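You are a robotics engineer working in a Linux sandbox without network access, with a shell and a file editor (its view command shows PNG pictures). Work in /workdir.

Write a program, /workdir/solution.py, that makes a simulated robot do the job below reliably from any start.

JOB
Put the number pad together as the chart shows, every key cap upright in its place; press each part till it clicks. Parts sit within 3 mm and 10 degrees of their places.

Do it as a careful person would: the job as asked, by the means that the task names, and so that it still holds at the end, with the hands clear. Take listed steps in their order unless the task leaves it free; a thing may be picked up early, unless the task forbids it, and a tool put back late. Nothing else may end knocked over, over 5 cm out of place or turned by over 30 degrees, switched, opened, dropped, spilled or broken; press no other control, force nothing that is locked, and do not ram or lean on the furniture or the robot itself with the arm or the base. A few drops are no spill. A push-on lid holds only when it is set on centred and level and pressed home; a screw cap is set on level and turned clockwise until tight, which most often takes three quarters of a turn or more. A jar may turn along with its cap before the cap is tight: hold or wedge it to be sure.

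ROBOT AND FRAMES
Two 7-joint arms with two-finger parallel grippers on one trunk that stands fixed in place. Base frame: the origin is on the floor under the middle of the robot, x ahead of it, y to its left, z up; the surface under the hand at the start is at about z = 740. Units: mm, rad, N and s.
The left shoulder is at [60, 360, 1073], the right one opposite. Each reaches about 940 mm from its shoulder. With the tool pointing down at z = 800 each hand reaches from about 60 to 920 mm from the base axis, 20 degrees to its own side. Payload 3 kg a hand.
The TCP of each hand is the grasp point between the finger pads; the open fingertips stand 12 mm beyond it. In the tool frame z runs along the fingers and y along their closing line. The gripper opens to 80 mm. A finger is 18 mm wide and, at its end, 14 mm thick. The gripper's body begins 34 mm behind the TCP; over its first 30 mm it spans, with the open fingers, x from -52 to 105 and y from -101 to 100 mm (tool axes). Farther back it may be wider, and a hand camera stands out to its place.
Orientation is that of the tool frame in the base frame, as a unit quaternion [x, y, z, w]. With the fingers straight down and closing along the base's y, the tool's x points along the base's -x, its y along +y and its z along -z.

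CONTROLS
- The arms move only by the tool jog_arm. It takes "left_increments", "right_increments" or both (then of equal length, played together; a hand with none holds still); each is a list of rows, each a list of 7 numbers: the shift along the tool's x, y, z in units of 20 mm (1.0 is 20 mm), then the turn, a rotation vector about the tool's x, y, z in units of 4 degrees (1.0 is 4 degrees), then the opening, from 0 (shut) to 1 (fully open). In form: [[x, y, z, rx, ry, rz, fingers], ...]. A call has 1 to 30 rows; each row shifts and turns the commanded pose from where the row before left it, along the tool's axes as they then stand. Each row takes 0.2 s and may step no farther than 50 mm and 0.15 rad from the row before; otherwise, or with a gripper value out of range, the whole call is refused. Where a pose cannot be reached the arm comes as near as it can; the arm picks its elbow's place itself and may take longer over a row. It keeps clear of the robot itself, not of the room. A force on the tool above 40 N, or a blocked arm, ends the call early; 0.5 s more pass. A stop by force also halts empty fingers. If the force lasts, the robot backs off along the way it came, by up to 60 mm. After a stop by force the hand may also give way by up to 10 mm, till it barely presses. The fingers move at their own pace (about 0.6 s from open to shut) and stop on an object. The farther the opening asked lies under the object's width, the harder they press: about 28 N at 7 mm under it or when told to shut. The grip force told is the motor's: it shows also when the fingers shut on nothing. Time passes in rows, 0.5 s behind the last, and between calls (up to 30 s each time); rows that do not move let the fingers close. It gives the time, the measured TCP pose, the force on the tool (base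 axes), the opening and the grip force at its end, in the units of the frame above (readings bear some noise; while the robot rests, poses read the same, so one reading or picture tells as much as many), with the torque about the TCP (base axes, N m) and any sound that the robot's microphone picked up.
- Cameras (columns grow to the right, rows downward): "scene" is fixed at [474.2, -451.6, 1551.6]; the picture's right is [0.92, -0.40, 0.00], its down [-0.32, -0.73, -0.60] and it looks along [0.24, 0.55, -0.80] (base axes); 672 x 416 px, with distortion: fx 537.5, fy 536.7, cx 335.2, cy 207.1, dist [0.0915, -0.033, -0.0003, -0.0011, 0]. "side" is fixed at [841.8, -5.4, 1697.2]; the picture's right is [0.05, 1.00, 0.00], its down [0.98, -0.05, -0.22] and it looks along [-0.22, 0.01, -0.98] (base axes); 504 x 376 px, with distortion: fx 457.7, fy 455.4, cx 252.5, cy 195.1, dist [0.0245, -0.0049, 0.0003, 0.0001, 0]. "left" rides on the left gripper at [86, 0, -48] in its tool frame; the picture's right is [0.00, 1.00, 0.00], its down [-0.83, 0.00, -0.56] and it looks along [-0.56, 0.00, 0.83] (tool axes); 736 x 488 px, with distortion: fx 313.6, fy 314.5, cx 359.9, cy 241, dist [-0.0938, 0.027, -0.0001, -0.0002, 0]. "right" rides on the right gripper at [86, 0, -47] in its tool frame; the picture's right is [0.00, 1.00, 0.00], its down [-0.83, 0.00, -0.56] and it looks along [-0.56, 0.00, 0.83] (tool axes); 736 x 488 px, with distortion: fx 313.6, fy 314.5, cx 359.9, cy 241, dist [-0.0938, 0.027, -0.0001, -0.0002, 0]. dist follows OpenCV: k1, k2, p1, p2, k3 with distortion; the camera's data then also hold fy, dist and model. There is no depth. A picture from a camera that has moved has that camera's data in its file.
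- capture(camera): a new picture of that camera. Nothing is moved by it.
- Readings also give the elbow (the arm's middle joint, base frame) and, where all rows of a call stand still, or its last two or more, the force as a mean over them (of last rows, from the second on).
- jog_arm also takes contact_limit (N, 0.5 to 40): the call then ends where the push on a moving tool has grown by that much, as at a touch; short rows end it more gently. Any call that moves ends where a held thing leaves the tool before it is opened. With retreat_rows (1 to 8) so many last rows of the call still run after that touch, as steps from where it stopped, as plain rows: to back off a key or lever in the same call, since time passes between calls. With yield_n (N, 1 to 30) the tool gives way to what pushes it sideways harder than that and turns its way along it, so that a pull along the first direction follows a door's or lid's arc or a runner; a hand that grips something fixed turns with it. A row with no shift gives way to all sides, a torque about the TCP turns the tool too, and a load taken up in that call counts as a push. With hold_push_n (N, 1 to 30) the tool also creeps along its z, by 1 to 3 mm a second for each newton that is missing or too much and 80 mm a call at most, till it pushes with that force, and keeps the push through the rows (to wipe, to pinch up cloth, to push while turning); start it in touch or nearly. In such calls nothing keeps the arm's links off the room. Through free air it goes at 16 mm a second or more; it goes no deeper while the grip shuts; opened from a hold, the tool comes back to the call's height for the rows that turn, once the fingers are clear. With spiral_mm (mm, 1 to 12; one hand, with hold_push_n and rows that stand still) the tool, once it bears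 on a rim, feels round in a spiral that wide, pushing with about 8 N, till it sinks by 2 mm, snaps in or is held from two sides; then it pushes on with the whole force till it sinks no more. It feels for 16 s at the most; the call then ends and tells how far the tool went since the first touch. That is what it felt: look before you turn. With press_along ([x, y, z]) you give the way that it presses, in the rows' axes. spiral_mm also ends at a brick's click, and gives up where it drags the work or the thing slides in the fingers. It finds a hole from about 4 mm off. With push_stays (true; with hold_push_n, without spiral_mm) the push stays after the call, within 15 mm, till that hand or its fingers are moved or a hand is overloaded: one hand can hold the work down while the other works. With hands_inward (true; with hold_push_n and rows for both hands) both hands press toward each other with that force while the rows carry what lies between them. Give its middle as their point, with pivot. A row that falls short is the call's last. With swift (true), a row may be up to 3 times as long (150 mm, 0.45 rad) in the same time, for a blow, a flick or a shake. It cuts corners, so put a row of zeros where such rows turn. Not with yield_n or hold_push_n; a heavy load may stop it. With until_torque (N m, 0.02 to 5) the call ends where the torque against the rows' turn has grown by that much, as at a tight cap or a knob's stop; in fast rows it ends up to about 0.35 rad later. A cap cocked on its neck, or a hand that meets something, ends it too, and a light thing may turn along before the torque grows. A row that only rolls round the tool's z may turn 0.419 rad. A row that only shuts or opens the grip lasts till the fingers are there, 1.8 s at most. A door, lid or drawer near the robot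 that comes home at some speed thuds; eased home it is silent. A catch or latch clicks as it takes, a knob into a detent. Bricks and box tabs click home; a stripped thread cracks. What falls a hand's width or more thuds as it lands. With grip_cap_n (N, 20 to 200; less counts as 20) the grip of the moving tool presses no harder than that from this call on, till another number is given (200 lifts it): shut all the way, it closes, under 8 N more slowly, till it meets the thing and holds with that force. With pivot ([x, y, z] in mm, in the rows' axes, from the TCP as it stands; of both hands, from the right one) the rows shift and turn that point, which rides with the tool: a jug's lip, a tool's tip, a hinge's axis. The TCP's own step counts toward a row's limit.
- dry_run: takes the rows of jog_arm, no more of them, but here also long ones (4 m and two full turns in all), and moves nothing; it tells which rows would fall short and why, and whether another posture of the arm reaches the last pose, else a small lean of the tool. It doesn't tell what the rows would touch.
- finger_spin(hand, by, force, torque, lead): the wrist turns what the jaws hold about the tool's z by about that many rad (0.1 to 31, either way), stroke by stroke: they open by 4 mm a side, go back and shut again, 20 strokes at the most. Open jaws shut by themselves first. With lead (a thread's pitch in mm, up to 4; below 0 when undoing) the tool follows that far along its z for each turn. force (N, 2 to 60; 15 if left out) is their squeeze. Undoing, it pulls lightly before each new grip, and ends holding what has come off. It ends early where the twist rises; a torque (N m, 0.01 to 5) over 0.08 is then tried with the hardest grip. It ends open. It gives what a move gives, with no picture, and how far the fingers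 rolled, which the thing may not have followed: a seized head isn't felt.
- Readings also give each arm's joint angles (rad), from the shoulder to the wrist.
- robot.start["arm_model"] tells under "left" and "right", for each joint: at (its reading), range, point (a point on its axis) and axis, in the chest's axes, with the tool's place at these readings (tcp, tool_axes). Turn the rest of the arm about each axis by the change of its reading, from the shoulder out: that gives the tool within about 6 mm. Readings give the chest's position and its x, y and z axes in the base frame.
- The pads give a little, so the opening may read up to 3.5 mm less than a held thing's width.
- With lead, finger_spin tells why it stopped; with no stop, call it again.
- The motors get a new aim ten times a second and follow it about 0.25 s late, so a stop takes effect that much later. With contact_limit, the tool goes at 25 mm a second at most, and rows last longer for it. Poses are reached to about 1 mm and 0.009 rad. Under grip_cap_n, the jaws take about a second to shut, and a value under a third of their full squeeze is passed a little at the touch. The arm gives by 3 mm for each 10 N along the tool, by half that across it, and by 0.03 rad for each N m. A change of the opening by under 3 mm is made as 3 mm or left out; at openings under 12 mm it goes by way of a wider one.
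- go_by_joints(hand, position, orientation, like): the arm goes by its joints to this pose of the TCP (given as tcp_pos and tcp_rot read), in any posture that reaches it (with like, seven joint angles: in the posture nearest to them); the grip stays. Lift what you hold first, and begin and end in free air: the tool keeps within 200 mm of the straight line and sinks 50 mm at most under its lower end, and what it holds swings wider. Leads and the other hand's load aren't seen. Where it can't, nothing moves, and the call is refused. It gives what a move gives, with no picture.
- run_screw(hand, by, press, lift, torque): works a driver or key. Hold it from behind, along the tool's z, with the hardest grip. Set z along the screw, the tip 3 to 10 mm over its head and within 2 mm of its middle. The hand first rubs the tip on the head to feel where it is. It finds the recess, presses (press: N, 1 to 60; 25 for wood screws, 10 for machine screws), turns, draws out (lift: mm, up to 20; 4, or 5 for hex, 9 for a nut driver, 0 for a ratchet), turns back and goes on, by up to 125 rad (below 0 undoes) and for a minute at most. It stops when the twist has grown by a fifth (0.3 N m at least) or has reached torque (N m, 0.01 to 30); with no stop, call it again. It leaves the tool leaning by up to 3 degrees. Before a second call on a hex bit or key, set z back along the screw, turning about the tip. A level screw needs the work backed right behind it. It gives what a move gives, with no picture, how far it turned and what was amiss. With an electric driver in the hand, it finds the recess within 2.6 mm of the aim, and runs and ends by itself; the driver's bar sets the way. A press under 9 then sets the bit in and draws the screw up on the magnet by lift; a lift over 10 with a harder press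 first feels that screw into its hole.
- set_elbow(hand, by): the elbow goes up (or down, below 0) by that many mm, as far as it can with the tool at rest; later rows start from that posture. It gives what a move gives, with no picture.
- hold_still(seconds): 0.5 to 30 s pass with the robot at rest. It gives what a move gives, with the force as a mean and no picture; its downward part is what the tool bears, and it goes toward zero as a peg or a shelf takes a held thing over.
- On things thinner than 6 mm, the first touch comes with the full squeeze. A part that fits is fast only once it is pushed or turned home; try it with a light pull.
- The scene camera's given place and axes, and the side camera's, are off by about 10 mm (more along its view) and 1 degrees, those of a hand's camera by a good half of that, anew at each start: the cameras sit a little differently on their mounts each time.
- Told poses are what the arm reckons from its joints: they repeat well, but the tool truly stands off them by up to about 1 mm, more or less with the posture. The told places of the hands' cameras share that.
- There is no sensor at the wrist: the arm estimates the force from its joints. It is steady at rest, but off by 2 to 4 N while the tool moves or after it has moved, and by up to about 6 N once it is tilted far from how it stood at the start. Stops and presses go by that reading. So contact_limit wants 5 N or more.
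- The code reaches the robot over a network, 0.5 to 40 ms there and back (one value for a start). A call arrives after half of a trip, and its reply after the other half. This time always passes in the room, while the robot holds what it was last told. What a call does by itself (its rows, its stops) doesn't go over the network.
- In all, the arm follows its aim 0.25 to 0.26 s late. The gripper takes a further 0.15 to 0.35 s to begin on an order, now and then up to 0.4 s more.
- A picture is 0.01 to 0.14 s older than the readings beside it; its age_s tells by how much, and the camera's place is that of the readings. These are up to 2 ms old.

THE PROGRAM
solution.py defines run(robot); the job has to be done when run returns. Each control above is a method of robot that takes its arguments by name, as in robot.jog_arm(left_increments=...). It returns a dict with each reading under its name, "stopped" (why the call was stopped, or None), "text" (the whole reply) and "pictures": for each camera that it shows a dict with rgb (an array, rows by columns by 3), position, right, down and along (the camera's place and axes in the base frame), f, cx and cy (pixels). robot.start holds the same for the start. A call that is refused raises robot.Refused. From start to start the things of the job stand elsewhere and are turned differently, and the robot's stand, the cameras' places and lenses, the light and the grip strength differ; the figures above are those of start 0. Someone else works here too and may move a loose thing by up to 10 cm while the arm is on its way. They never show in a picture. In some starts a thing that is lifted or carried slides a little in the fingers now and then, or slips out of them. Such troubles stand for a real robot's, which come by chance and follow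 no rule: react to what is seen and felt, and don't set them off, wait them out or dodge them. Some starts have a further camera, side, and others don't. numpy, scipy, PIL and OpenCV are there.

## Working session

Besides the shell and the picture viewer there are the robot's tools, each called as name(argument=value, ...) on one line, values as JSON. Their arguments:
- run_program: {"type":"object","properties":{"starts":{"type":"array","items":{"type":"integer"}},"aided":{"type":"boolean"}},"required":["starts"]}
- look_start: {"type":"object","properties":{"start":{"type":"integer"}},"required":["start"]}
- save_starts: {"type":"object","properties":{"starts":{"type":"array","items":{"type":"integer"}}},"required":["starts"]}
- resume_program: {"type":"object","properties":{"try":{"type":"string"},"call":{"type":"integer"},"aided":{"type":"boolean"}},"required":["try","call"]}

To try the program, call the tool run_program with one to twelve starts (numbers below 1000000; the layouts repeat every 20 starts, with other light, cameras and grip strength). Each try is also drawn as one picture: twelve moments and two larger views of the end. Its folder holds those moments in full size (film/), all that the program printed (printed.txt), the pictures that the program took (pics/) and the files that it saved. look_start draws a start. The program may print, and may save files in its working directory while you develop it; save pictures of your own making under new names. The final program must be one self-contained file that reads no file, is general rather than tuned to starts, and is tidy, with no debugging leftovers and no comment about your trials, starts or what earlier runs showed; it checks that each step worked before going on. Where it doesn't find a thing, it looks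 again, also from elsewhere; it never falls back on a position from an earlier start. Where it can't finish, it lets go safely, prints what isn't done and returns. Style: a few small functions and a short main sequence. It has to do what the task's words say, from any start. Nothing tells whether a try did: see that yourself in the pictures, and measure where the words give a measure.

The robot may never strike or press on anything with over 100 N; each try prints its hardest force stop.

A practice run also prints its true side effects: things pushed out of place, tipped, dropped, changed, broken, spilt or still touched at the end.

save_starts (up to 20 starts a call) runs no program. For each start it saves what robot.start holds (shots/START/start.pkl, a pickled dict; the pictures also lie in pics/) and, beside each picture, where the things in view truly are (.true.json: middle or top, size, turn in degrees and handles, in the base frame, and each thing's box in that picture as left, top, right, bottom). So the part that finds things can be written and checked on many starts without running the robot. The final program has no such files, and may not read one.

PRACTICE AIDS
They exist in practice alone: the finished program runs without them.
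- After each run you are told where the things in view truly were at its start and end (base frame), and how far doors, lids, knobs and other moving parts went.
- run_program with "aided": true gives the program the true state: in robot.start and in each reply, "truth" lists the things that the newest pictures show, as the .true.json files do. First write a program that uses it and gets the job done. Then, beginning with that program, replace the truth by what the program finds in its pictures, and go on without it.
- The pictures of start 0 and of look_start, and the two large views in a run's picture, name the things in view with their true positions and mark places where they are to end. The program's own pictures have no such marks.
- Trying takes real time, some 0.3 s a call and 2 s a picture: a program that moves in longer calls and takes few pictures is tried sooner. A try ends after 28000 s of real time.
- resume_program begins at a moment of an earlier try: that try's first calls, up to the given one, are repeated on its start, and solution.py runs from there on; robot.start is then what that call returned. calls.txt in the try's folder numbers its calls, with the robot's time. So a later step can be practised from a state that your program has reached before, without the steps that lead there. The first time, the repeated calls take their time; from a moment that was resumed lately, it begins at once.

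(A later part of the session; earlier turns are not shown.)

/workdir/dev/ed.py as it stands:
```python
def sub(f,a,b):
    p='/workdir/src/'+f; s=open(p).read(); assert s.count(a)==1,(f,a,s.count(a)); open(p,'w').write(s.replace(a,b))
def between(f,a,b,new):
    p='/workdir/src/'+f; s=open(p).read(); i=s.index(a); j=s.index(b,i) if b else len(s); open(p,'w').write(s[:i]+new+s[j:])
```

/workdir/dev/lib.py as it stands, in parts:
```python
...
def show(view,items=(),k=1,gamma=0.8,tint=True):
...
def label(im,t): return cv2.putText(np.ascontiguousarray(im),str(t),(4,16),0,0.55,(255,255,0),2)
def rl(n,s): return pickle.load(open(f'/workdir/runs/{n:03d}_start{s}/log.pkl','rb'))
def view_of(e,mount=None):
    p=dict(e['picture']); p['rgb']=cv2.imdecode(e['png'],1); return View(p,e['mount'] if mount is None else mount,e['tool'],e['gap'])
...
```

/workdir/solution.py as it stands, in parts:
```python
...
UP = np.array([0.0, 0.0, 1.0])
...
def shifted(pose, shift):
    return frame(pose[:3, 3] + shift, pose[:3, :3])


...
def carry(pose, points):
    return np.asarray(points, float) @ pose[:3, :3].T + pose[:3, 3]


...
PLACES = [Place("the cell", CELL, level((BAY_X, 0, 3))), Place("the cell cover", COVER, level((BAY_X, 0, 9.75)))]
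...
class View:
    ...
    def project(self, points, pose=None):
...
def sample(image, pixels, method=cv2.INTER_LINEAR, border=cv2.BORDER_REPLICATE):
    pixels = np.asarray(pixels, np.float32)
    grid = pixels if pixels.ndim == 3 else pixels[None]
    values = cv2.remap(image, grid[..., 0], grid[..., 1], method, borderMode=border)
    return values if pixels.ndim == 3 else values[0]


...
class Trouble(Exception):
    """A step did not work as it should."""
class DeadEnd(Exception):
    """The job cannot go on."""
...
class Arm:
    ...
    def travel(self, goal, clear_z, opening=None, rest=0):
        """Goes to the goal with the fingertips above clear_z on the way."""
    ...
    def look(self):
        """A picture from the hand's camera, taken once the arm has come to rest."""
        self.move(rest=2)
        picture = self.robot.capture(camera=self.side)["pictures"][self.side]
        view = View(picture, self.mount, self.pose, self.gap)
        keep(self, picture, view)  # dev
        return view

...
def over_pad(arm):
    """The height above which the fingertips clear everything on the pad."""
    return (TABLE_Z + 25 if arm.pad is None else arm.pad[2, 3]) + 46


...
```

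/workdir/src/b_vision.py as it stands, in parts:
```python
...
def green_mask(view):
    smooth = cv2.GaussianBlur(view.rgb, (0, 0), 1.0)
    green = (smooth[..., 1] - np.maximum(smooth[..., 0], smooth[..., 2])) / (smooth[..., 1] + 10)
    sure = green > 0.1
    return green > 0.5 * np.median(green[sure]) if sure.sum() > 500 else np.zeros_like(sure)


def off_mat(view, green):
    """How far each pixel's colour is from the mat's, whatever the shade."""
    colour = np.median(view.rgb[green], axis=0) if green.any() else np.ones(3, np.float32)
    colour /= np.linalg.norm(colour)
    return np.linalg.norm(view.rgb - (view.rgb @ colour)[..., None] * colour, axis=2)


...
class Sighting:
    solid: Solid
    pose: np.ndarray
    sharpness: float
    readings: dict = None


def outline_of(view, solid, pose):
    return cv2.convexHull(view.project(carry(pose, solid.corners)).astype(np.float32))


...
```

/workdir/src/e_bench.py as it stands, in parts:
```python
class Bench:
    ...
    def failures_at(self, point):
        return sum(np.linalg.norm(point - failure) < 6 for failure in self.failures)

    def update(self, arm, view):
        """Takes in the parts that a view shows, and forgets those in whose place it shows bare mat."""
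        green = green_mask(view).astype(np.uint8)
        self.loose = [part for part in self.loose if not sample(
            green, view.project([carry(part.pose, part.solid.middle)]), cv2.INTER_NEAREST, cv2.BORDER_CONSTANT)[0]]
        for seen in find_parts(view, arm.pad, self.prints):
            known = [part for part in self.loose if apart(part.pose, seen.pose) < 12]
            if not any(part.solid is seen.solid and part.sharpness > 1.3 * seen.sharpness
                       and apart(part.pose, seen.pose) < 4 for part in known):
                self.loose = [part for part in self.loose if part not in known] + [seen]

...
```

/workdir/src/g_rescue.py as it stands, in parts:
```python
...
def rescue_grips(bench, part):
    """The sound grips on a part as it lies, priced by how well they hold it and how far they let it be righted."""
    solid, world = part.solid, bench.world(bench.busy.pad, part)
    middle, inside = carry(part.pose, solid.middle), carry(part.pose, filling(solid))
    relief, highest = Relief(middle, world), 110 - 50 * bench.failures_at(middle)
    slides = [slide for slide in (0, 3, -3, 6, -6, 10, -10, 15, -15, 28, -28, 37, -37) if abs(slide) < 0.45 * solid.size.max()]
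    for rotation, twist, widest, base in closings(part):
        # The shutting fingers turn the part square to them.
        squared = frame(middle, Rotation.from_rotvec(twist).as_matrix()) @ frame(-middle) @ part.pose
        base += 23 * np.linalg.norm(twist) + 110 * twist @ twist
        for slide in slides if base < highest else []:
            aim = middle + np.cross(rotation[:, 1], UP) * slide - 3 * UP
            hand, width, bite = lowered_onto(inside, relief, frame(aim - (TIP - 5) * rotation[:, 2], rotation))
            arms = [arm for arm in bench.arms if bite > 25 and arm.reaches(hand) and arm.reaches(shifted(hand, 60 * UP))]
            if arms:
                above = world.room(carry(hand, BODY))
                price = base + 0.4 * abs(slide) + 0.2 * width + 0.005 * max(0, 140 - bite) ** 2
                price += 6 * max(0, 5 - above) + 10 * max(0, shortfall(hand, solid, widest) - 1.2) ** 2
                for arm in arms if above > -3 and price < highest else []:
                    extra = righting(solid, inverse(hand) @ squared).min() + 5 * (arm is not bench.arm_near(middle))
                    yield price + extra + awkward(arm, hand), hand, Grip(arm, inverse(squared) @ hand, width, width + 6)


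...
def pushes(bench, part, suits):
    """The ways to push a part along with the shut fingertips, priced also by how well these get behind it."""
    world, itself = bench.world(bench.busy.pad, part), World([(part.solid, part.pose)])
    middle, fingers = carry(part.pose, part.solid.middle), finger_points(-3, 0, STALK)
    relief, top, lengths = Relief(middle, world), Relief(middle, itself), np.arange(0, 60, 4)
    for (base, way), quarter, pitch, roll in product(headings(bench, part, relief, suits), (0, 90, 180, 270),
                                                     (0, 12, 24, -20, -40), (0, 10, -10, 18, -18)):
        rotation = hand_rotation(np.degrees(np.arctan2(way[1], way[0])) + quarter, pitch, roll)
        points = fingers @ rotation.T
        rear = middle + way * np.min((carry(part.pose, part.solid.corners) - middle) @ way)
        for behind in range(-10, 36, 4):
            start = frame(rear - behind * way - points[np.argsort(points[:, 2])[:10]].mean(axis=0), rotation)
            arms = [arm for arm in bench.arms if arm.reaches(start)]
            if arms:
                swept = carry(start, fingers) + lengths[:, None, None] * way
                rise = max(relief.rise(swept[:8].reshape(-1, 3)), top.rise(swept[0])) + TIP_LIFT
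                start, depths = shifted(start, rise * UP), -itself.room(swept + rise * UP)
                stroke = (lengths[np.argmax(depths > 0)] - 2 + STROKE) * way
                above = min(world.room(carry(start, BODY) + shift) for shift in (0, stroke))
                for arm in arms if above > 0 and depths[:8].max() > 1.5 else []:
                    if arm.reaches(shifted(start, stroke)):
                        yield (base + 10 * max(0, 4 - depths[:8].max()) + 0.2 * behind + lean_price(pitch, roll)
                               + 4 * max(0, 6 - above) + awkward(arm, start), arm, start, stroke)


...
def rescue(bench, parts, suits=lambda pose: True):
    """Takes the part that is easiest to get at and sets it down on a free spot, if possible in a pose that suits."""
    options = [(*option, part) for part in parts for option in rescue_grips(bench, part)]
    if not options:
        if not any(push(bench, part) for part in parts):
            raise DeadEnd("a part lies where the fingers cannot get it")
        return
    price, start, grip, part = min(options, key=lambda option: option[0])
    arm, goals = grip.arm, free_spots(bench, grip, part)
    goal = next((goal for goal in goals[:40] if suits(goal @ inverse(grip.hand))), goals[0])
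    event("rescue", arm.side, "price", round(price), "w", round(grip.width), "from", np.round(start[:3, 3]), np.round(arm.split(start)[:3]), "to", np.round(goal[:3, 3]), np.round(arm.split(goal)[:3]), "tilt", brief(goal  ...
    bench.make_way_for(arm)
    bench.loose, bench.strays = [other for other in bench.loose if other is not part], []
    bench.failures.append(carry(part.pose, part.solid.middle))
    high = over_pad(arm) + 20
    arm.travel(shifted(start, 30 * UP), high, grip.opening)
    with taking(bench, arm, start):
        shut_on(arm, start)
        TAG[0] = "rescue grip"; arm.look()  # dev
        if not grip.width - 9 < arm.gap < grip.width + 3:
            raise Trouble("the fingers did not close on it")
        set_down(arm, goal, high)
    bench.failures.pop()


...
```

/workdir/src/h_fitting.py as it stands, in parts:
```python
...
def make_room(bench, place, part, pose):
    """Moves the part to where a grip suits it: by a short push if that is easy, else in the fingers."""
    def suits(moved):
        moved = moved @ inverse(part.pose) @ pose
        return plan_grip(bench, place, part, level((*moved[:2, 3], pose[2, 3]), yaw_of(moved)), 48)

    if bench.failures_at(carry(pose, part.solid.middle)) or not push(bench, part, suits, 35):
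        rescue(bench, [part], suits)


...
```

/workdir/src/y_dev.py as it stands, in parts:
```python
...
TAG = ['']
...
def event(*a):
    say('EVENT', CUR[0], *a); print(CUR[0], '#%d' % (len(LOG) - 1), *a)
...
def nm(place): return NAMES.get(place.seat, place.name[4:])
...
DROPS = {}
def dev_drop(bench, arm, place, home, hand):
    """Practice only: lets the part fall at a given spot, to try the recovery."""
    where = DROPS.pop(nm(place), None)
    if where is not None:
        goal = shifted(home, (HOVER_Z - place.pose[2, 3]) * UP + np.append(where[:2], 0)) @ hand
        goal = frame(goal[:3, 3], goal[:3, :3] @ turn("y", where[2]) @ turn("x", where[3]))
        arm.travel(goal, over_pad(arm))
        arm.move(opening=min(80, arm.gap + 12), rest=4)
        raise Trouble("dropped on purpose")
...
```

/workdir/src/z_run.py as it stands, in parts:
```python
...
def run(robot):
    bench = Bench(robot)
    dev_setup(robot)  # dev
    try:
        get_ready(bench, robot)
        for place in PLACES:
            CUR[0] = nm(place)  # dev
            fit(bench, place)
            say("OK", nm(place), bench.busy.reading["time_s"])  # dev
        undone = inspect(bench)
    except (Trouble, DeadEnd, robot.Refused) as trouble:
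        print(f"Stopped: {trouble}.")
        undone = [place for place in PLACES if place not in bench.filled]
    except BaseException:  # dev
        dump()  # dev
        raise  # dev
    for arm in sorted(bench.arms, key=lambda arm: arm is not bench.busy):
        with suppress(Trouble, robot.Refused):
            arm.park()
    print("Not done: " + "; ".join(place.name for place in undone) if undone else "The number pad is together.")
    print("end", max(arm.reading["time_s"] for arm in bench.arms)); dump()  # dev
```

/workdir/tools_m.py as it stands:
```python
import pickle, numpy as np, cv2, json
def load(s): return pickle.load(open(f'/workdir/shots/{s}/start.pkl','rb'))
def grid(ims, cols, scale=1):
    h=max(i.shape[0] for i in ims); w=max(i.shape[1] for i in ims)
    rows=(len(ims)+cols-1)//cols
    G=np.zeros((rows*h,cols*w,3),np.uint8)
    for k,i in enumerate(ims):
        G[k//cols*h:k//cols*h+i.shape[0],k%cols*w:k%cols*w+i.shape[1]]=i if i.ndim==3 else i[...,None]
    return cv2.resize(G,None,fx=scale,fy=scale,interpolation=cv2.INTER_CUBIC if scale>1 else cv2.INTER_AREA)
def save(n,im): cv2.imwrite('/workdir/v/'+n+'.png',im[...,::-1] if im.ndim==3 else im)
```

```bash
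cd /workdir/dev && awk '/picture 25 /,/picture 27 /' ../runs/025_start4/trace.txt | cut -c1-230; echo ...; awk '/picture 57 /,/picture 59 /' ../runs/025_start4/trace.txt | cut -c1-230; cat > pv.py <<'EOF'
from lib import *
r,s=int(sys.argv[1]),int(sys.argv[2]); L=rl(r,s)
ims=[label(show(view_of(L[int(i)]),tint=False),f"{i} {L[int(i)]['tag']}") for i in sys.argv[3:]]
save('a',grid(ims,3 if len(ims)>4 else 2,0.7 if len(ims)>4 else 1))
EOF
python pv.py 25 4 21 26 39 43 58 62
```

```text
   # picture 25 hunt
pad shift [-0.4   0.51]
EVENT cell cover locate at [812. -92.] 4 [840.44 -68.63 760.66 176.69 178.85] 0.8
EVENT cell cover way up [840.44 -68.63 760.66 176.69 178.85]
EVENT cell cover rescue right price 153 w 28 from [ 838. -101.  768.] [-93.   5.  40.] to [ 719. -270.  831.] [-15.  -0. -60.] tilt 79.86
EVENT cell cover detour
   . r [722.6, -124.3, 851.8] [175.  -4.  -5.] err [-0.7 -0.9 -0.1] F [-2.0, -0.5, -0.6] gap 44.9 0.1 t 381.6 q [-0.2  0.9  0.7  1.5 -0.5  1.  -2.5] 
   . r [744.8, -126.1, 841.3] [ 9.  1. 22.] err [-15.3   0.9   6.3] F [-1.9, -0.6, -1.0] gap 33.9 0.1 t 387.1 q [ 0.3  1.3  0.1  0.6 -0.1  1.7  0.2] 
   . r [751.3, -121.3, 838.4] [-47.  12.  35.] err [-8.8  5.7  3.4] F [0.0, 1.0, -0.8] gap 33.9 0.1 t 389.4 q [0.  1.  0.2 1.2 0.5 1.1 0.8] 
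EVENT cell cover not there [0.05 0.97 0.22 1.24 0.5  1.13 0.82]
   . r [760.2, -126.2, 835.1] [-93.   5.  40.] err [0.1 0.8 0.1] F [-1.1, 1.7, -1.7] gap 33.9 0.0 t 391.5 q [0.  0.8 0.2 1.6 0.8 0.7 1.2] 
   . r [838.1, -100.4, 835.1] [-93.   5.  40.] err [0.2 0.7 0.1] F [-1.5, 1.5, -0.9] gap 33.9 0.1 t 392.6 q [0.1 1.1 0.2 1.1 0.7 0.8 1.4] 
   . r [838.2, -102.2, 798.5] [-94.   5.  40.] err [ 0.3 -1.1  0.1] F [-1.2, 1.7, -0.7] gap 33.9 0.1 t 393.6 q [0.1 1.2 0.2 1.  0.7 0.8 1.4] 
   . r [837.8, -101.1, 784.6] [-93.   5.  40.] err [-0.1 -0.  -0.8] F [-1.9, 1.9, -1.4] gap 33.9 0.1 t 394.5 q [0.1 1.2 0.2 1.  0.7 0.8 1.4] 
   . r [837.6, -101.3, 772.5] [-93.   5.  40.] err [-0.3 -0.2  0.1] F [-1.8, 0.5, 0.4] gap 33.9 0.1 t 395.8 q [0.1 1.3 0.2 1.  0.7 0.8 1.4] 
   . r [838.0, -100.2, 768.7] [-94.   5.  40.] err [0.1 0.9 0.3] F [-0.8, 0.7, 0.2] gap 33.9 0.1 t 396.9 q [0.1 1.3 0.2 0.9 0.7 0.8 1.4] 
   . r [838.0, -100.4, 768.8] [-94.   5.  40.] err  F [-1.5, 1.4, -0.8] gap 0.0 22.7 t 399.5 q [0.1 1.3 0.2 1.  0.7 0.8 1.4] 
   . r [838.0, -100.4, 768.8] [-94.   5.  40.] err  F [-1.5, 1.1, -0.8] gap 0.0 22.1 t 400.4 q [0.1 1.3 0.2 1.  0.7 0.8 1.4] 
   # picture 26 rescue grip
   . r [838.0, -100.4, 768.8] [-94.   5.  40.] err  F [-1.4, 1.4, -0.6] gap 6.0 0.1 t 402.2 q [0.1 1.3 0.2 1.  0.7 0.8 1.4] 
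   . r [837.7, -101.0, 808.6] [-94.   5.  40.] err [-0.2  0.1  0.1] F [-1.9, 1.4, -0.6] gap 6.0 0.0 t 403.5 q [0.1 1.2 0.2 1.  0.7 0.8 1.4] 
EVENT cell cover TROUBLE the fingers did not close on it
   . r [838.6, -101.3, 812.6] [-94.   5.  40.] err [ 0.7 -0.2 -0.1] F [-1.2, 2.2, -2.8] gap 6.0 0.0 t 404.3 q [0.1 1.2 0.2 1.  0.7 0.8 1.4] 
EVENT cell cover detour
   . r [760.4, -127.5, 812.2] [-94.   5.  40.] err [-0.3 -0.3 -0.4] F [-1.1, 1.7, -1.4] gap 0.0 5.6 t 405.4 q [0.  0.9 0.3 1.6 0.8 0.6 1.2] 
   . r [736.7, -56.5, 834.4] [-44.   8.  -4.] err [0.  0.7 0.7] F [-0.8, -0.9, -0.8] gap 0.0 6.2 t 407.9 q [ 0.5  0.8 -0.1  1.5  0.1  0.7  1.1] 
   . r [812.1, -25.0, 833.0] [-45.   8.  -4.] err [ 0.2 -1.5 -0.7] F [-0.5, 0.2, -1.4] gap 0.0 5.6 t 409.2 q [ 0.5  1.2 -0.1  0.8  0.1  1.   1.2] 
   . r [812.1, -24.9, 833.3] [-45.   8.  -4.] err  F [-0.7, 0.3, -1.8] gap 0.0 6.4 t 410.2 q [ 0.5  1.2 -0.1  0.8  0.1  1.   1.2] 
   # picture 27 landed
...
   # picture 57 hunt
pad shift [0. 0.]
EVENT cell cover locate at [ 749. -258.] 4 [ 777.37 -257.28  759.9    90.11  179.62] 0.76
EVENT cell cover way up [ 777.37 -257.28  759.9    90.11  179.62]
EVENT cell cover rescue right price 117 w 25 from [ 736. -257.  766.] [180.  -0.  40.] to [ 829. -207.  838.] [ 75.  -0. -65.] tilt 74.84
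   . r [736.1, -257.7, 831.6] [180.  -0.  40.] err [ 0.3 -0.4  0.1] F [-1.1, 0.5, -2.0] gap 30.6 0.1 t 599.4 q [-0.2  0.7  0.2  1.8 -2.   0.1 -1.3] 
   . r [735.6, -256.9, 796.5] [180.   0.  40.] err [-0.2  0.4  0.1] F [-1.1, 1.9, -2.2] gap 30.6 0.0 t 600.4 q [-0.2  0.8  0.3  1.7 -2.1  0.2 -1.2] 
   . r [735.7, -257.9, 782.7] [180.   0.  40.] err [-0.1 -0.6 -0.7] F [-1.5, 0.4, -2.1] gap 30.6 0.1 t 601.3 q [-0.2  0.8  0.3  1.7 -2.1  0.2 -1.1] 
   . r [735.5, -257.2, 770.4] [180.   0.  40.] err [-0.3  0.1  0. ] F [-1.9, 1.2, -1.1] gap 30.6 0.1 t 602.6 q [-0.2  0.9  0.3  1.7 -2.2  0.2 -1.1] 
   . r [735.8, -257.1, 766.0] [181.   0.  40.] err [ 0.   0.2 -0.4] F [-1.2, 1.0, -1.7] gap 30.6 0.1 t 603.7 q [-0.2  0.9  0.3  1.7 -2.2  0.2 -1.1] 
   . r [735.9, -257.1, 766.1] [181.   0.  40.] err  F [-1.1, 0.6, -1.2] gap 26.6 18.0 t 605.6 q [-0.2  0.9  0.3  1.7 -2.2  0.2 -1.1] 
   . r [735.9, -257.1, 766.1] [181.   0.  40.] err  F [-0.9, 0.7, -1.2] gap 26.6 17.8 t 606.6 q [-0.2  0.9  0.3  1.7 -2.2  0.2 -1.1] 
   # picture 58 rescue grip
   . r [736.3, -258.0, 903.5] [180.  -0.  40.] err [ 0.5 -0.7 -0.7] F [-1.5, 0.2, -3.1] gap 26.6 17.2 t 608.0 q [-0.1  0.5  0.2  1.9 -1.6  0.1 -1.6] 
   . r [829.5, -206.8, 905.5] [ 76.  -1. -65.] err [0.3 0.2 1.3] F [-1.1, 1.2, -1.4] gap 26.6 17.7 t 612.9 q [-0.6  1.2  0.9  1.4  0.5  0.7 -1.8] 
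   . r [828.8, -206.9, 855.0] [ 75.   0. -65.] err [-0.4  0.1 -0.2] F [-0.6, 1.5, -0.4] gap 26.6 17.8 t 613.9 q [-0.6  1.2  0.9  1.4  0.5  0.7 -1.9] 
   . r [828.9, -207.1, 832.5] [ 75.   0. -65.] err [-0.3 -0.1  0.3] F [-1.2, 1.4, -1.6] gap 26.6 16.3 t 616.8 q [-0.5  1.3  0.9  1.3  0.5  0.7 -1.9] 
   . r [828.8, -207.1, 832.5] [ 75.   0. -65.] err  F [-1.4, 1.3, -1.5] gap 32.5 0.1 t 618.3 q [-0.5  1.3  0.9  1.3  0.5  0.7 -1.9] 
   . r [828.9, -207.2, 832.5] [ 75.   0. -65.] err [-0.3 -0.2  0.3] F [-1.3, 1.3, -1.5] gap 32.5 0.0 t 619.0 q [-0.5  1.3  0.9  1.3  0.5  0.7 -1.9] 
   . r [828.8, -207.0, 883.9] [ 75.   0. -65.] err [-0.4 -0.  -0.4] F [-0.3, 1.6, -1.2] gap 32.5 0.1 t 620.0 q [-0.6  1.2  0.9  1.4  0.5  0.7 -1.8] 
   . r [701.8, -160.7, 884.7] [-0.  0. -0.] err [ 0.5 -0.2  0.4] F [-1.1, -0.3, -1.3] gap 79.6 0.1 t 623.5 q [ 0.6  0.6 -0.3  1.7  0.3  0.8  0.1] 
   . r [701.6, -160.6, 834.7] [ 0. -0. -0.] err [ 0.3 -0.1 -0.2] F [-1.6, -0.9, -0.8] gap 79.6 0.1 t 624.6 q [ 0.6  0.7 -0.3  1.7  0.3  0.8  0.1] 
   . r [701.5, -160.6, 834.7] [ 0. -0. -0.] err  F [-1.6, -0.8, -0.7] gap 79.6 0.0 t 625.6 q [ 0.6  0.7 -0.3  1.7  0.3  0.8  0.1] 
   # picture 59 survey
```

View /workdir/v/a.png

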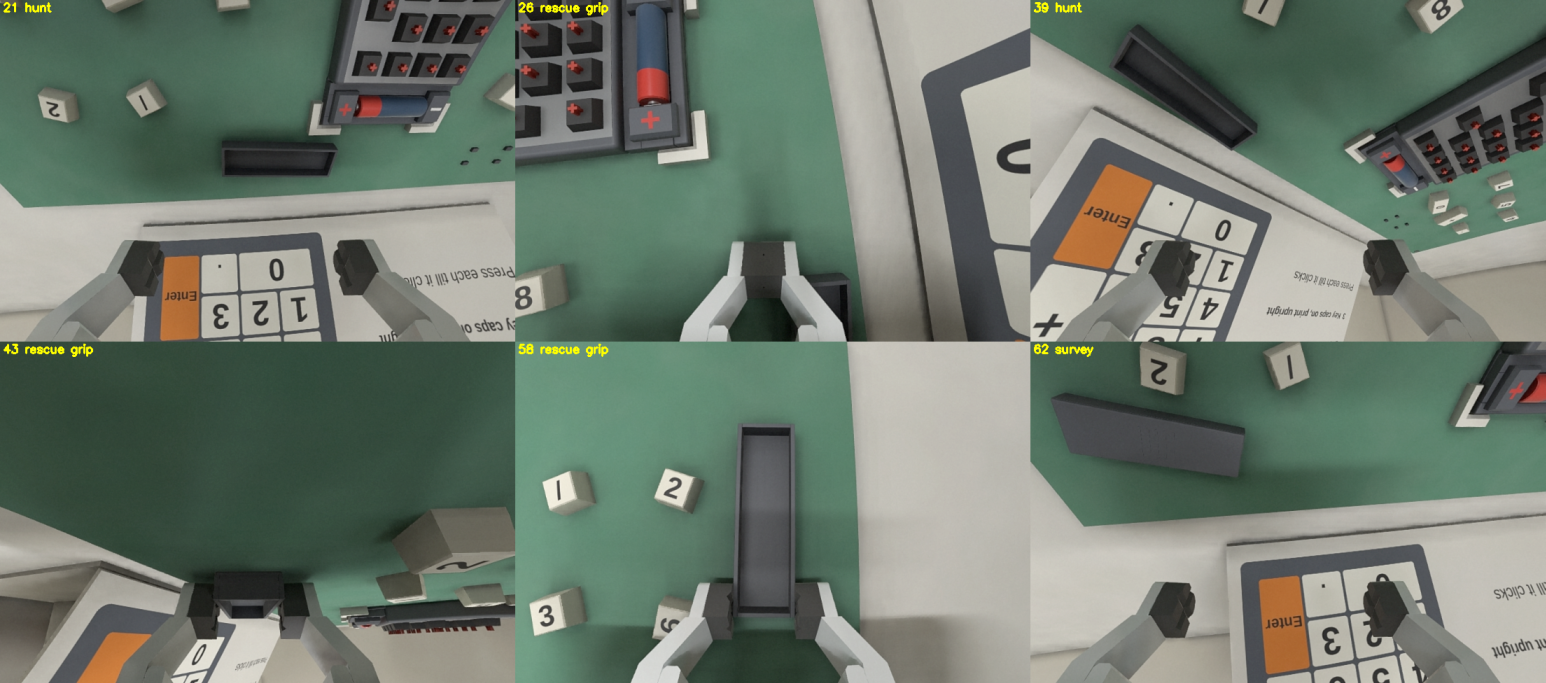

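```bash
cd /workdir/dev && python - <<'EOF'
from ed import *
sub('b_vision.py','''def off_mat(''','''def shows_mat(view, points):
    """For each point, whether the picture shows bare mat there."""
    return sample(green_mask(view).astype(np.uint8), view.project(points), cv2.INTER_NEAREST, cv2.BORDER_CONSTANT) > 0


def off_mat(''')
sub('b_vision.py','''    readings: dict = None
''','''    readings: dict = None

    @property
    def middle(self):
        return carry(self.pose, self.solid.middle)
''')
sub('e_bench.py','''        green = green_mask(view).astype(np.uint8)
        self.loose = [part for part in self.loose if not sample(
            green, view.project([carry(part.pose, part.solid.middle)]), cv2.INTER_NEAREST, cv2.BORDER_CONSTANT)[0]]
''','''        self.loose = [part for part in self.loose if not shows_mat(view, [part.middle])[0]]
''')
import re
p='/workdir/src/g_rescue.py'; s=open(p).read()
s=s.replace('carry(part.pose, part.solid.middle)','part.middle').replace('carry(part.pose, solid.middle)','part.middle'); open(p,'w').write(s)
sub('h_fitting.py','bench.failures_at(carry(pose, part.solid.middle))','bench.failures_at(part.middle)')
sub('g_rescue.py','''    bench.failures.append(part.middle)
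    high = over_pad(arm) + 20
    arm.travel(shifted(start, 30 * UP), high, grip.opening)
''','''    high = over_pad(arm) + 20
    arm.travel(shifted(start, 30 * UP), high, grip.opening)
    TAG[0] = "before rescue"  # dev
    if shows_mat(arm.look(), [part.middle])[0]:
        raise Trouble("it is no longer where it was seen")
    bench.failures.append(part.middle)
''')
sub('y_dev.py','''    where = DROPS.pop(nm(place), None)
    if where is not None:
''','''    if DROPS.get(nm(place)):
        where = DROPS[nm(place)].pop(0); event("drop", np.round(where))
''')
sub('y_dev.py','np.append(where[:2], 0)) @ hand','[where[0], where[1], where[4]]) @ hand')
EOF
cat > drops2.py <<'EOF'
def dev_setup(robot):
    random = np.random.default_rng(int(abs(robot.start["left_tcp_pos"][0] * 10 + robot.start["right_tcp_pos"][1] * 70)))
    for name, sign in (("cell", 1), ("cell cover", -1)):
        DROPS[name] = []
        for _ in range(3):
            share = random.uniform(0, 1)
            DROPS[name].append([35 * share + random.normal() * 5, sign * 135 * share, *random.normal(size=2) * [14, 6], random.uniform(0, 10)])
_fit = fit
def fit(bench, place):
    if place.seat: raise DeadEnd('practice stop')
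    _fit(bench, place)
EOF
cat > drops.py <<'EOF'
def dev_setup(robot):
    random = np.random.default_rng(int(abs(robot.start["left_tcp_pos"][0] * 10 + robot.start["right_tcp_pos"][1] * 70)))
    for k, place in enumerate(PLACES):
        if place.seat and random.random() < 0.6:
            spread = random.choice([3, 10, 25])
            DROPS[nm(place)] = [[*random.normal(size=2) * spread, *random.normal(size=2) * [8, 5], 0]]
EOF
cd ..; sed -i 's/    print("Not done: " + "; ".join(place.name for place in undone) if undone else "The number pad is together.")/    print("Not done: " + "; ".join(place.name for place in undone) if undone else "The number pad is together.") if len(undone) < 3 else print("undone", len(undone))  # dev2/' src/z_run.py; ./build.sh; cat dev/drops2.py >> solution.py
```

```text
(no output)
```

run_program(starts=[8,9,10])

```text
start 8: the program ran to its end; ended at 2464 s after 1609 calls; force stops 0; side effects: none; picture: runs/026_start8/film.png
truly, at the start (base frame, mm): penlight cell middle [849.0, 135.0, 757.0], turned -90.0 degrees; cell cover middle [849.0, -135.0, 755.0], turned -86.0 degrees; key cap middle [672.0, 168.0, 755.0], turned -92.0 degrees; key cap middle [789.0, -157.0, 755.0], turned -68.0 degrees; key cap middle [674.0, 222.0, 755.0], turned -68.0 degrees; key cap middle [787.0, 226.0, 755.0], turned -85.0 degrees; key cap middle [728.0, 113.0, 755.0], turned -89.0 degrees; key cap middle [733.0, -100.0, 755.0], turned 6.0 degrees; key cap middle [673.0, 110.0, 755.0], turned -101.0 degrees; key cap middle [729.0, 227.0, 755.0], turned -82.0 degrees; key cap middle [730.0, 169.0, 755.0], turned -112.0 degrees; key cap middle [729.0, -216.0, 755.0], turned -10.0 degrees; key cap middle [673.0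, -216.0, 755.0], turned -75.0 degrees; key cap middle [790.0, -215.0, 755.0], turned -108.0 degrees; key cap middle [731.0, -157.0, 755.0], turned -74.0 degrees; wide key cap middle [790.0, 111.0, 755.0], turned -109.0 degrees
truly, at the end (base frame, mm): penlight cell middle [796.0, 5.0, 760.0], turned -89.0 degrees; cell cover middle [775.0, -267.0, 755.0], turned 1.0 degrees; key cap middle [671.0, 168.0, 755.0], turned -92.0 degrees; key cap middle [789.0, -157.0, 755.0], turned -68.0 degrees; key cap middle [674.0, 222.0, 755.0], turned -68.0 degrees; key cap middle [787.0, 226.0, 755.0], turned -85.0 degrees; key cap middle [728.0, 113.0, 755.0], turned -89.0 degrees; key cap middle [733.0, -100.0, 755.0], turned 6.0 degrees; key cap middle [673.0, 110.0, 755.0], turned -101.0 degrees; key cap middle [729.0, 227.0, 755.0], turned -82.0 degrees; key cap middle [730.0, 169.0, 755.0], turned -112.0 degrees; key cap middle [729.0, -216.0, 755.0], turned -10.0 degrees; key cap middle [673.0, -216.0, 755.0], turned -75.0 degrees; key cap middle [790.0, -215.0, 755.0], turned -108.0 degrees; key cap middle [731.0, -157.0, 755.0], turned -74.0 degrees; wide key cap middle [788.0, 110.0, 755.0], turned -108.0 degrees
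w 27 from [839. -58. 771.] [100. -15.   0.] to [ 718. -262.  795.] [180.   0.  40.] tilt 139.86
cell cover #254 TROUBLE the fingers did not close on it
cell cover #270 locate at [839. -58.] 4 [855.49 -54.86 761.03  10.26 178.93] 0.77
cell cover #270 way up [855.49 -54.86 761.03  10.26 178.93]
cell cover #270 push right price 117 from [872. -47. 773.] [195. -10.  40.] by [-21.  -6.   0.]
cell cover #283 locate at [855. -55.] 4 [ 839.23  -59.01  761.37 -169.14  179.33] 0.74
cell cover #283 way up [ 839.23  -59.01  761.37 -169.14  179.33]
cell cover #283 push right price 87 from [826.   2. 768.] [195. -10.  20.] by [  7. -25.   0.]
cell cover #297 locate at [839. -59.] 4 [ 845.75  -81.66  750.73 -169.28    0.35] 0.75
cell cover #297 way up [ 845.73  -81.6   761.23 -169.28  179.65]
cell cover #297 rescue right price 249 w 27 from [845. -82. 771.] [101. -15.   0.] to [ 718. -262.  795.] [180.   0.  40.] tilt 139.65
cell cover #299 TROUBLE the fingers did not close on it
cell cover #315 locate at [845. -82.] 4 [861.51 -78.64 761.36  11.08 177.53] 0.78
cell cover #315 way up [861.51 -78.64 761.36  11.08 177.53]
cell cover #315 push right price 80 from [878. -74. 771.] [195.   0.  40.] by [-21.  -6.   0.]
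cell cover #328 locate at [861. -79.] 4 [ 840.3   -85.14  761.22 -169.83  179.58] 0.78
cell cover #328 way up [ 840.3   -85.14  761.22 -169.83  179.58]
cell cover #328 rescue right price 248 w 35 from [841. -92. 770.] [ 85. -10.  -5.] to [ 713. -262.  798.] [180.   0.  35.] tilt 140.91
cell cover #344 locate at [ 713. -262.] 4 [ 732.36 -264.2   750.17   88.6     0.51] 0.77
cell cover #344 way up [ 732.4  -264.29  760.67   88.6   179.49]
cell cover #344 rescue right price 116 w 25 from [ 691. -263.  767.] [179.  -0.  40.] to [ 708. -273.  834.] [-15.  -0. -60.] tilt 79.81
cell cover #346 detour
cell cover #360 locate at [ 708. -273.] 4 [ 682.95 -266.12  750.26 -104.89    0.83] 0.95
cell cover #360 way up [ 682.95 -266.12  750.26 -104.89    0.83]
cell cover #360 rescue right price 10 w 25 from [ 683. -266.  764.] [-15.   0.   0.] to [ 774. -267.  769.] [-0.  0. -5.] tilt 5.58
cell cover #368 TROUBLE it does not stand square in the fingers
cell cover #380 TROUBLE it does not stand square in the fingers
cell cover #381 detour
cell cover #392 TROUBLE it does not stand square in the fingers
cell cover #393 detour
cell cover #404 TROUBLE it does not stand square in the fingers
cell cover #405 detour
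Stopped: it does not stand square in the fingers.
undone 18
end 2464.5

start 9: the program ran to its end; ended at 1511 s after 917 calls; force stops 0; side effects: none; picture: runs/026_start9/film.png
truly, at the start (base frame, mm): penlight cell middle [849.0, 135.0, 757.0], turned -90.0 degrees; cell cover middle [849.0, -135.0, 755.0], turned -86.0 degrees; key cap middle [672.0, 168.0, 755.0], turned -92.0 degrees; key cap middle [789.0, -157.0, 755.0], turned -68.0 degrees; key cap middle [674.0, 222.0, 755.0], turned -68.0 degrees; key cap middle [787.0, 226.0, 755.0], turned -85.0 degrees; key cap middle [728.0, 113.0, 755.0], turned -89.0 degrees; key cap middle [733.0, -100.0, 755.0], turned 6.0 degrees; key cap middle [673.0, 110.0, 755.0], turned -101.0 degrees; key cap middle [729.0, 227.0, 755.0], turned -82.0 degrees; key cap middle [730.0, 169.0, 755.0], turned -112.0 degrees; key cap middle [729.0, -216.0, 755.0], turned -10.0 degrees; key cap middle [673.0, -216.0, 755.0], turned -75.0 degrees; key cap middle [790.0, -215.0, 755.0], turned -108.0 degrees; key cap middle [731.0, -157.0, 755.0], turned -74.0 degrees; wide key cap middle [790.0, 111.0, 755.0], turned -109.0 degrees
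truly, at the end (base frame, mm): penlight cell middle [796.0, 6.0, 760.0], turned -90.0 degrees; cell cover middle [796.0, 6.0, 765.0], turned -90.0 degrees; key cap middle [672.0, 168.0, 755.0], turned -92.0 degrees; key cap middle [789.0, -157.0, 755.0], turned -68.0 degrees; key cap middle [674.0, 222.0, 755.0], turned -69.0 degrees; key cap middle [787.0, 226.0, 755.0], turned -85.0 degrees; key cap middle [710.0, 113.0, 755.0], turned -128.0 degrees; key cap middle [733.0, -100.0, 755.0], turned 6.0 degrees; key cap middle [673.0, 110.0, 755.0], turned -101.0 degrees; key cap middle [729.0, 227.0, 755.0], turned -82.0 degrees; key cap middle [730.0, 169.0, 755.0], turned -112.0 degrees; key cap middle [729.0, -216.0, 755.0], turned -10.0 degrees; key cap middle [673.0, -216.0, 755.0], turned -75.0 degrees; key cap middle [790.0, -215.0, 755.0], turned -108.0 degrees; key cap middle [731.0, -157.0, 755.0], turned -74.0 degrees; wide key cap middle [705.0, 275.0, 755.0], turned -15.0 degrees
om [728.  77. 763.] [-78.   0.   0.] to [714. 272. 763.] [-15.   0.   0.] tilt 0.04
cell #65 push left price -9 from [722. 114. 772.] [15. -0. 20.] by [21.  6.  0.]
cell #75 drop [ 24. 100.  36.  -5.   7.]
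cell #75 TROUBLE dropped on purpose
cell #75 detour
cell cover #89 rescue right price 41 w 26 from [ 847. -135.  768.] [ 94. -10.   0.] to [ 776. -266.  768.] [-0.  0.  0.] tilt 0.05
cell cover #97 drop [ 21. -71. -39.   5.   5.]
cell cover #97 detour
cell cover #97 TROUBLE dropped on purpose
cell cover #113 locate at [ 818. -111.] 4 [859.02 -42.37 761.04  -3.73 171.71] 0.49
cell cover #119 locate at [ 712. -111.] 4 [717.28 -29.68 777.1  -87.22  89.33] 0.16
cell cover #125 locate at [ 818. -217.] 4 [ 737.84 -163.75  802.65  -68.17   93.48] 0.02
cell cover #131 locate at [818.  -5.] 4 [859.35 -42.15 750.02 175.55   0.1 ] 0.73
cell cover #131 way up [859.34 -42.14 760.52 175.55 179.9 ]
cell cover #131 push right price 121 from [878. -34. 775.] [195. -10.  40.] by [-21.  -6.   0.]
cell cover #144 locate at [859. -42.] 4 [853.55 -43.23 759.87 176.29 179.03] 0.71
cell cover #144 way up [853.55 -43.23 759.87 176.29 179.03]
cell cover #144 push right price 114 from [875. -34. 771.] [195. -10.  40.] by [-21.  -6.   0.]
cell cover #157 locate at [854. -43.] 4 [838.63 -46.75 750.15   0.74   8.82] 0.7
cell cover #157 way up [840.24 -46.84 760.52   0.74 171.18]
cell cover #157 rescue right price 229 w 31 from [837. -88. 766.] [ 76.   0. -25.] to [ 752. -257.  833.] [180.   0.  40.] tilt 114.43
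cell cover #173 locate at [ 752. -257.] 4 [ 773.67 -255.38  759.41  -90.13  179.47] 0.7
cell cover #173 way up [ 773.67 -255.38  759.41  -90.13  179.47]
cell cover #173 rescue right price 129 w 25 from [ 741. -255.  766.] [180.  -0.  40.] to [ 708. -270.  831.] [-15.  -0. -60.] tilt 80.14
cell cover #175 detour
cell cover #181 drop [  24. -112.    1.    8.    1.]
cell cover #181 TROUBLE dropped on purpose
cell cover #191 push right price 33 from [788. -62. 768.] [ 45.  -0. -12.] by [ 18. -18.   0.]
cell cover #199 rescue right price 12 w 25 from [ 831. -110.  765.] [ 78.  -0. -15.] to [ 746. -264.  773.] [-0.  0. -5.] tilt 10.0
cell cover #207 drop [ 23. -91.  15.  -5.   2.]
cell cover #207 not there [ 0.24  1.37  0.2   0.44 -0.23  1.44 -1.16]
cell cover #207 not there [ 0.25  1.33  0.18  0.5  -0.22  1.42 -1.2 ]
cell cover #207 put back
cell cover #207 TROUBLE the right hand did not get to [ 819. -132.  834.]
cell cover #208 detour
Stopped: practice stop.
undone 17
end 1511.2

start 10: the program ran to its end; ended at 750 s after 510 calls; force stops 0; side effects: none; picture: runs/026_start10/film.png
truly, at the start (base frame, mm): penlight cell middle [849.0, 135.0, 757.0], turned -90.0 degrees; cell cover middle [849.0, -135.0, 755.0], turned -86.0 degrees; key cap middle [672.0, 168.0, 755.0], turned -92.0 degrees; key cap middle [789.0, -157.0, 755.0], turned -68.0 degrees; key cap middle [674.0, 222.0, 755.0], turned -68.0 degrees; key cap middle [787.0, 226.0, 755.0], turned -85.0 degrees; key cap middle [728.0, 113.0, 755.0], turned -89.0 degrees; key cap middle [733.0, -100.0, 755.0], turned 6.0 degrees; key cap middle [673.0, 110.0, 755.0], turned -101.0 degrees; key cap middle [729.0, 227.0, 755.0], turned -82.0 degrees; key cap middle [730.0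, 169.0, 755.0], turned -112.0 degrees; key cap middle [729.0, -216.0, 755.0], turned -10.0 degrees; key cap middle [673.0, -216.0, 755.0], turned -75.0 degrees; key cap middle [790.0, -215.0, 755.0], turned -108.0 degrees; key cap middle [731.0, -157.0, 755.0], turned -74.0 degrees; wide key cap middle [790.0, 111.0, 755.0], turned -109.0 degrees
truly, at the end (base frame, mm): penlight cell middle [797.0, 5.0, 761.0], turned -89.0 degrees; cell cover middle [797.0, 5.0, 765.0], turned -90.0 degrees; key cap middle [672.0, 168.0, 755.0], turned -92.0 degrees; key cap middle [782.0, -160.0, 755.0], turned -107.0 degrees; key cap middle [674.0, 222.0, 755.0], turned -69.0 degrees; key cap middle [787.0, 226.0, 755.0], turned -85.0 degrees; key cap middle [728.0, 113.0, 755.0], turned -89.0 degrees; key cap middle [734.0, -100.0, 755.0], turned 6.0 degrees; key cap middle [673.0, 110.0, 755.0], turned -101.0 degrees; key cap middle [729.0, 227.0, 755.0], turned -82.0 degrees; key cap middle [730.0, 169.0, 755.0], turned -112.0 degrees; key cap middle [729.0, -216.0, 755.0], turned -10.0 degrees; key cap middle [673.0, -216.0, 755.0], turned -75.0 degrees; key cap middle [790.0, -215.0, 755.0], turned -108.0 degrees; key cap middle [731.0, -157.0, 755.0], turned -74.0 degrees; wide key cap middle [790.0, 111.0, 755.0], turned -109.0 degrees
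cell #22 detour
cell #24 drop [ 34. 125.   8.  -9.   3.]
cell #24 TROUBLE dropped on purpose
cell #36 drop [  4.  14. -18.   1.   9.]
cell #36 TROUBLE dropped on purpose
cell #52 locate at [798.  19.] 3 [799.76  18.7  768.71  52.28 105.93] 0.84
cell #52 rescue left price 55 w 51 from [792.  18. 779.] [  7.  -0. -10.] to [784. 279. 770.] [-90.   0.   0.] tilt 96.73
cell #54 TROUBLE the fingers did not close on it
cell cover #55 rescue right price 42 w 26 from [ 848. -132.  768.] [ 94. -10.  -0.] to [ 729. -267.  768.] [-0.  0.  0.] tilt 0.05
cell cover #63 drop [  29. -106.  -17.    2.    8.]
cell cover #63 TROUBLE dropped on purpose
cell cover #79 locate at [ 826. -150.] 4 [ 822.34  -97.86  760.19 -167.54  178.92] 0.88
cell cover #79 way up [ 822.54  -97.87  749.7  -167.54    1.08]
cell cover #79 rescue right price 19 w 26 from [822. -98. 766.] [102.  -5.  -0.] to [ 716. -266.  767.] [-0.  0.  0.] tilt 0.32
cell cover #87 drop [ 25. -98. -37.  -3.   3.]
cell cover #87 detour
cell cover #87 TROUBLE dropped on purpose
cell cover #97 push right price 19 from [823. -66. 765.] [ 90. -10.   0.] by [ -0. -22.   0.]
cell cover #107 drop [  33. -128.   -7.   -3.    8.]
cell cover #107 TROUBLE dropped on purpose
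Stopped: practice stop.
undone 17
end 750.0
```

```bash
cd /workdir && grep -v "detour" runs/026_start8/printed.txt | head -60 | cut -c1-170; echo; head -22 runs/026_start9/printed.txt | cut -c1-170
```

```text
cell #24 drop [ 32. 117.  12.   2.   9.]
cell #24 TROUBLE dropped on purpose
cell #36 drop [13. 37.  4.  2.  8.]
cell #36 TROUBLE dropped on purpose
cell #52 locate at [808.  43.] 3 [859.07  89.96 758.3  -59.04 100.66] 0.77
cell #52 rescue left price 29 w 14 from [858.  82. 766.] [-150.   -0.   35.] to [780. 270. 767.] [-180.    0.   35.] tilt 100.66
cell #60 drop [24. 71. 17. -3.  5.]
cell #60 TROUBLE dropped on purpose
cell cover #74 rescue right price 78 w 26 from [ 848. -129.  768.] [ 94. -10.   0.] to [ 752. -266.  768.] [-0.  0.  0.] tilt 0.05
cell cover #82 TROUBLE it does not stand square in the fingers
cell cover #94 TROUBLE it does not stand square in the fingers
cell cover #106 TROUBLE it does not stand square in the fingers
cell cover #118 TROUBLE it does not stand square in the fingers
cell cover #130 TROUBLE it does not stand square in the fingers
cell cover #142 TROUBLE it does not stand square in the fingers
cell cover #154 TROUBLE it does not stand square in the fingers
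cell cover #166 drop [ 11. -40.  -9.  -4.   6.]
cell cover #166 TROUBLE dropped on purpose
cell cover #182 locate at [808. -82.] 4 [860.74 -30.1  761.33   8.91 176.58] 0.76
cell cover #182 way up [860.74 -30.1  761.33   8.91 176.58]
cell cover #182 push right price 138 from [874. -23. 776.] [195. -10.  40.] by [-21.  -6.   0.]
cell cover #195 locate at [860. -30.] 4 [856.24 -31.08 760.86   9.8  171.81] 0.84
cell cover #195 way up [856.24 -31.08 760.86   9.8  171.81]
cell cover #195 push right price 131 from [873. -23. 771.] [195. -10.  40.] by [-21.  -6.   0.]
cell cover #208 locate at [856. -31.] 4 [851.17 -32.09 761.16  11.   171.59] 0.82
cell cover #208 way up [851.17 -32.09 761.16  11.   171.59]
cell cover #208 push right price 153 from [863. -26. 775.] [195. -10.  40.] by [-21.  -6.   0.]
cell cover #221 locate at [850. -32.] 4 [835.5  -36.   750.71  11.48   1.02] 0.78
cell cover #221 way up [835.33 -35.93 761.21  11.48 178.98]
cell cover #221 rescue right price 253 w 27 from [840. -63. 771.] [101. -15.   0.] to [ 727. -268.  804.] [-0.  0. 30.] tilt 149.46
cell cover #222 TROUBLE the fingers met something on the way down
cell cover #238 locate at [840. -62.] 4 [ 835.64  -35.83  761.44 -169.01  179.61] 0.76
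cell cover #238 way up [ 835.64  -35.83  761.44 -169.01  179.61]
cell cover #238 push right price 108 from [823.  19. 773.] [195. -18.  20.] by [  6. -21.   0.]
cell cover #252 locate at [836. -36.] 4 [ 839.97  -57.68  750.67 -169.53    0.23] 0.75
cell cover #252 way up [ 839.94  -57.66  761.17 -169.53  179.77]
cell cover #252 rescue right price 249 w 27 from [839. -58. 771.] [100. -15.   0.] to [ 718. -262.  795.] [180.   0.  40.] tilt 139.86
cell cover #254 TROUBLE the fingers did not close on it
cell cover #270 locate at [839. -58.] 4 [855.49 -54.86 761.03  10.26 178.93] 0.77
cell cover #270 way up [855.49 -54.86 761.03  10.26 178.93]
cell cover #270 push right price 117 from [872. -47. 773.] [195. -10.  40.] by [-21.  -6.   0.]
cell cover #283 locate at [855. -55.] 4 [ 839.23  -59.01  761.37 -169.14  179.33] 0.74
cell cover #283 way up [ 839.23  -59.01  761.37 -169.14  179.33]
cell cover #283 push right price 87 from [826.   2. 768.] [195. -10.  20.] by [  7. -25.   0.]
cell cover #297 locate at [839. -59.] 4 [ 845.75  -81.66  750.73 -169.28    0.35] 0.75
cell cover #297 way up [ 845.73  -81.6   761.23 -169.28  179.65]
cell cover #297 rescue right price 249 w 27 from [845. -82. 771.] [101. -15.   0.] to [ 718. -262.  795.] [180.   0.  40.] tilt 139.65
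cell cover #299 TROUBLE the fingers did not close on it
cell cover #315 locate at [845. -82.] 4 [861.51 -78.64 761.36  11.08 177.53] 0.78
cell cover #315 way up [861.51 -78.64 761.36  11.08 177.53]
cell cover #315 push right price 80 from [878. -74. 771.] [195.   0.  40.] by [-21.  -6.   0.]
cell cover #328 locate at [861. -79.] 4 [ 840.3   -85.14  761.22 -169.83  179.58] 0.78
cell cover #328 way up [ 840.3   -85.14  761.22 -169.83  179.58]
cell cover #328 rescue right price 248 w 35 from [841. -92. 770.] [ 85. -10.  -5.] to [ 713. -262.  798.] [180.   0.  35.] tilt 140.91
cell cover #344 locate at [ 713. -262.] 4 [ 732.36 -264.2   750.17   88.6     0.51] 0.77
cell cover #344 way up [ 732.4  -264.29  760.67   88.6   179.49]
cell cover #344 rescue right price 116 w 25 from [ 691. -263.  767.] [179.  -0.  40.] to [ 708. -273.  834.] [-15.  -0. -60.] tilt 79.81
cell cover #360 locate at [ 708. -273.] 4 [ 682.95 -266.12  750.26 -104.89    0.83] 0.95
cell cover #360 way up [ 682.95 -266.12  750.26 -104.89    0.83]
cell cover #360 rescue right price 10 w 25 from [ 683. -266.  764.] [-15.   0.   0.] to [ 774. -267.  769.] [-0.  0. -5.] tilt 5.58

cell #23 detour
cell #25 drop [23. 85. 23. -2.  7.]
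cell #25 TROUBLE dropped on purpose
cell #37 drop [ 35. 123. -20.  -2.   9.]
cell #37 TROUBLE dropped on purpose
cell #53 locate at [829. 127.] 2 [898.08  61.77 751.11   0.76 134.83] 0.29
cell #59 locate at [723. 127.] 0 [709.51 112.78 749.66 143.99   2.03] 0.8
cell #59 locate at [723. 127.] 2 [ 726.14   86.54  749.33 -167.65    2.52] 0.77
cell #59 locate at [723. 127.] 3 [ 743.17  120.13  754.58 -158.67   76.68] 0.74
cell #59 rescue left price 13 w 16 from [728.  77. 763.] [-78.   0.   0.] to [714. 272. 763.] [-15.   0.   0.] tilt 0.04
cell #65 push left price -9 from [722. 114. 772.] [15. -0. 20.] by [21.  6.  0.]
cell #75 drop [ 24. 100.  36.  -5.   7.]
cell #75 TROUBLE dropped on purpose
cell #75 detour
cell cover #89 rescue right price 41 w 26 from [ 847. -135.  768.] [ 94. -10.   0.] to [ 776. -266.  768.] [-0.  0.  0.] tilt 0.05
cell cover #97 drop [ 21. -71. -39.   5.   5.]
cell cover #97 detour
cell cover #97 TROUBLE dropped on purpose
cell cover #113 locate at [ 818. -111.] 4 [859.02 -42.37 761.04  -3.73 171.71] 0.49
cell cover #119 locate at [ 712. -111.] 4 [717.28 -29.68 777.1  -87.22  89.33] 0.16
cell cover #125 locate at [ 818. -217.] 4 [ 737.84 -163.75  802.65  -68.17   93.48] 0.02
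cell cover #131 locate at [818.  -5.] 4 [859.35 -42.15 750.02 175.55   0.1 ] 0.73
```

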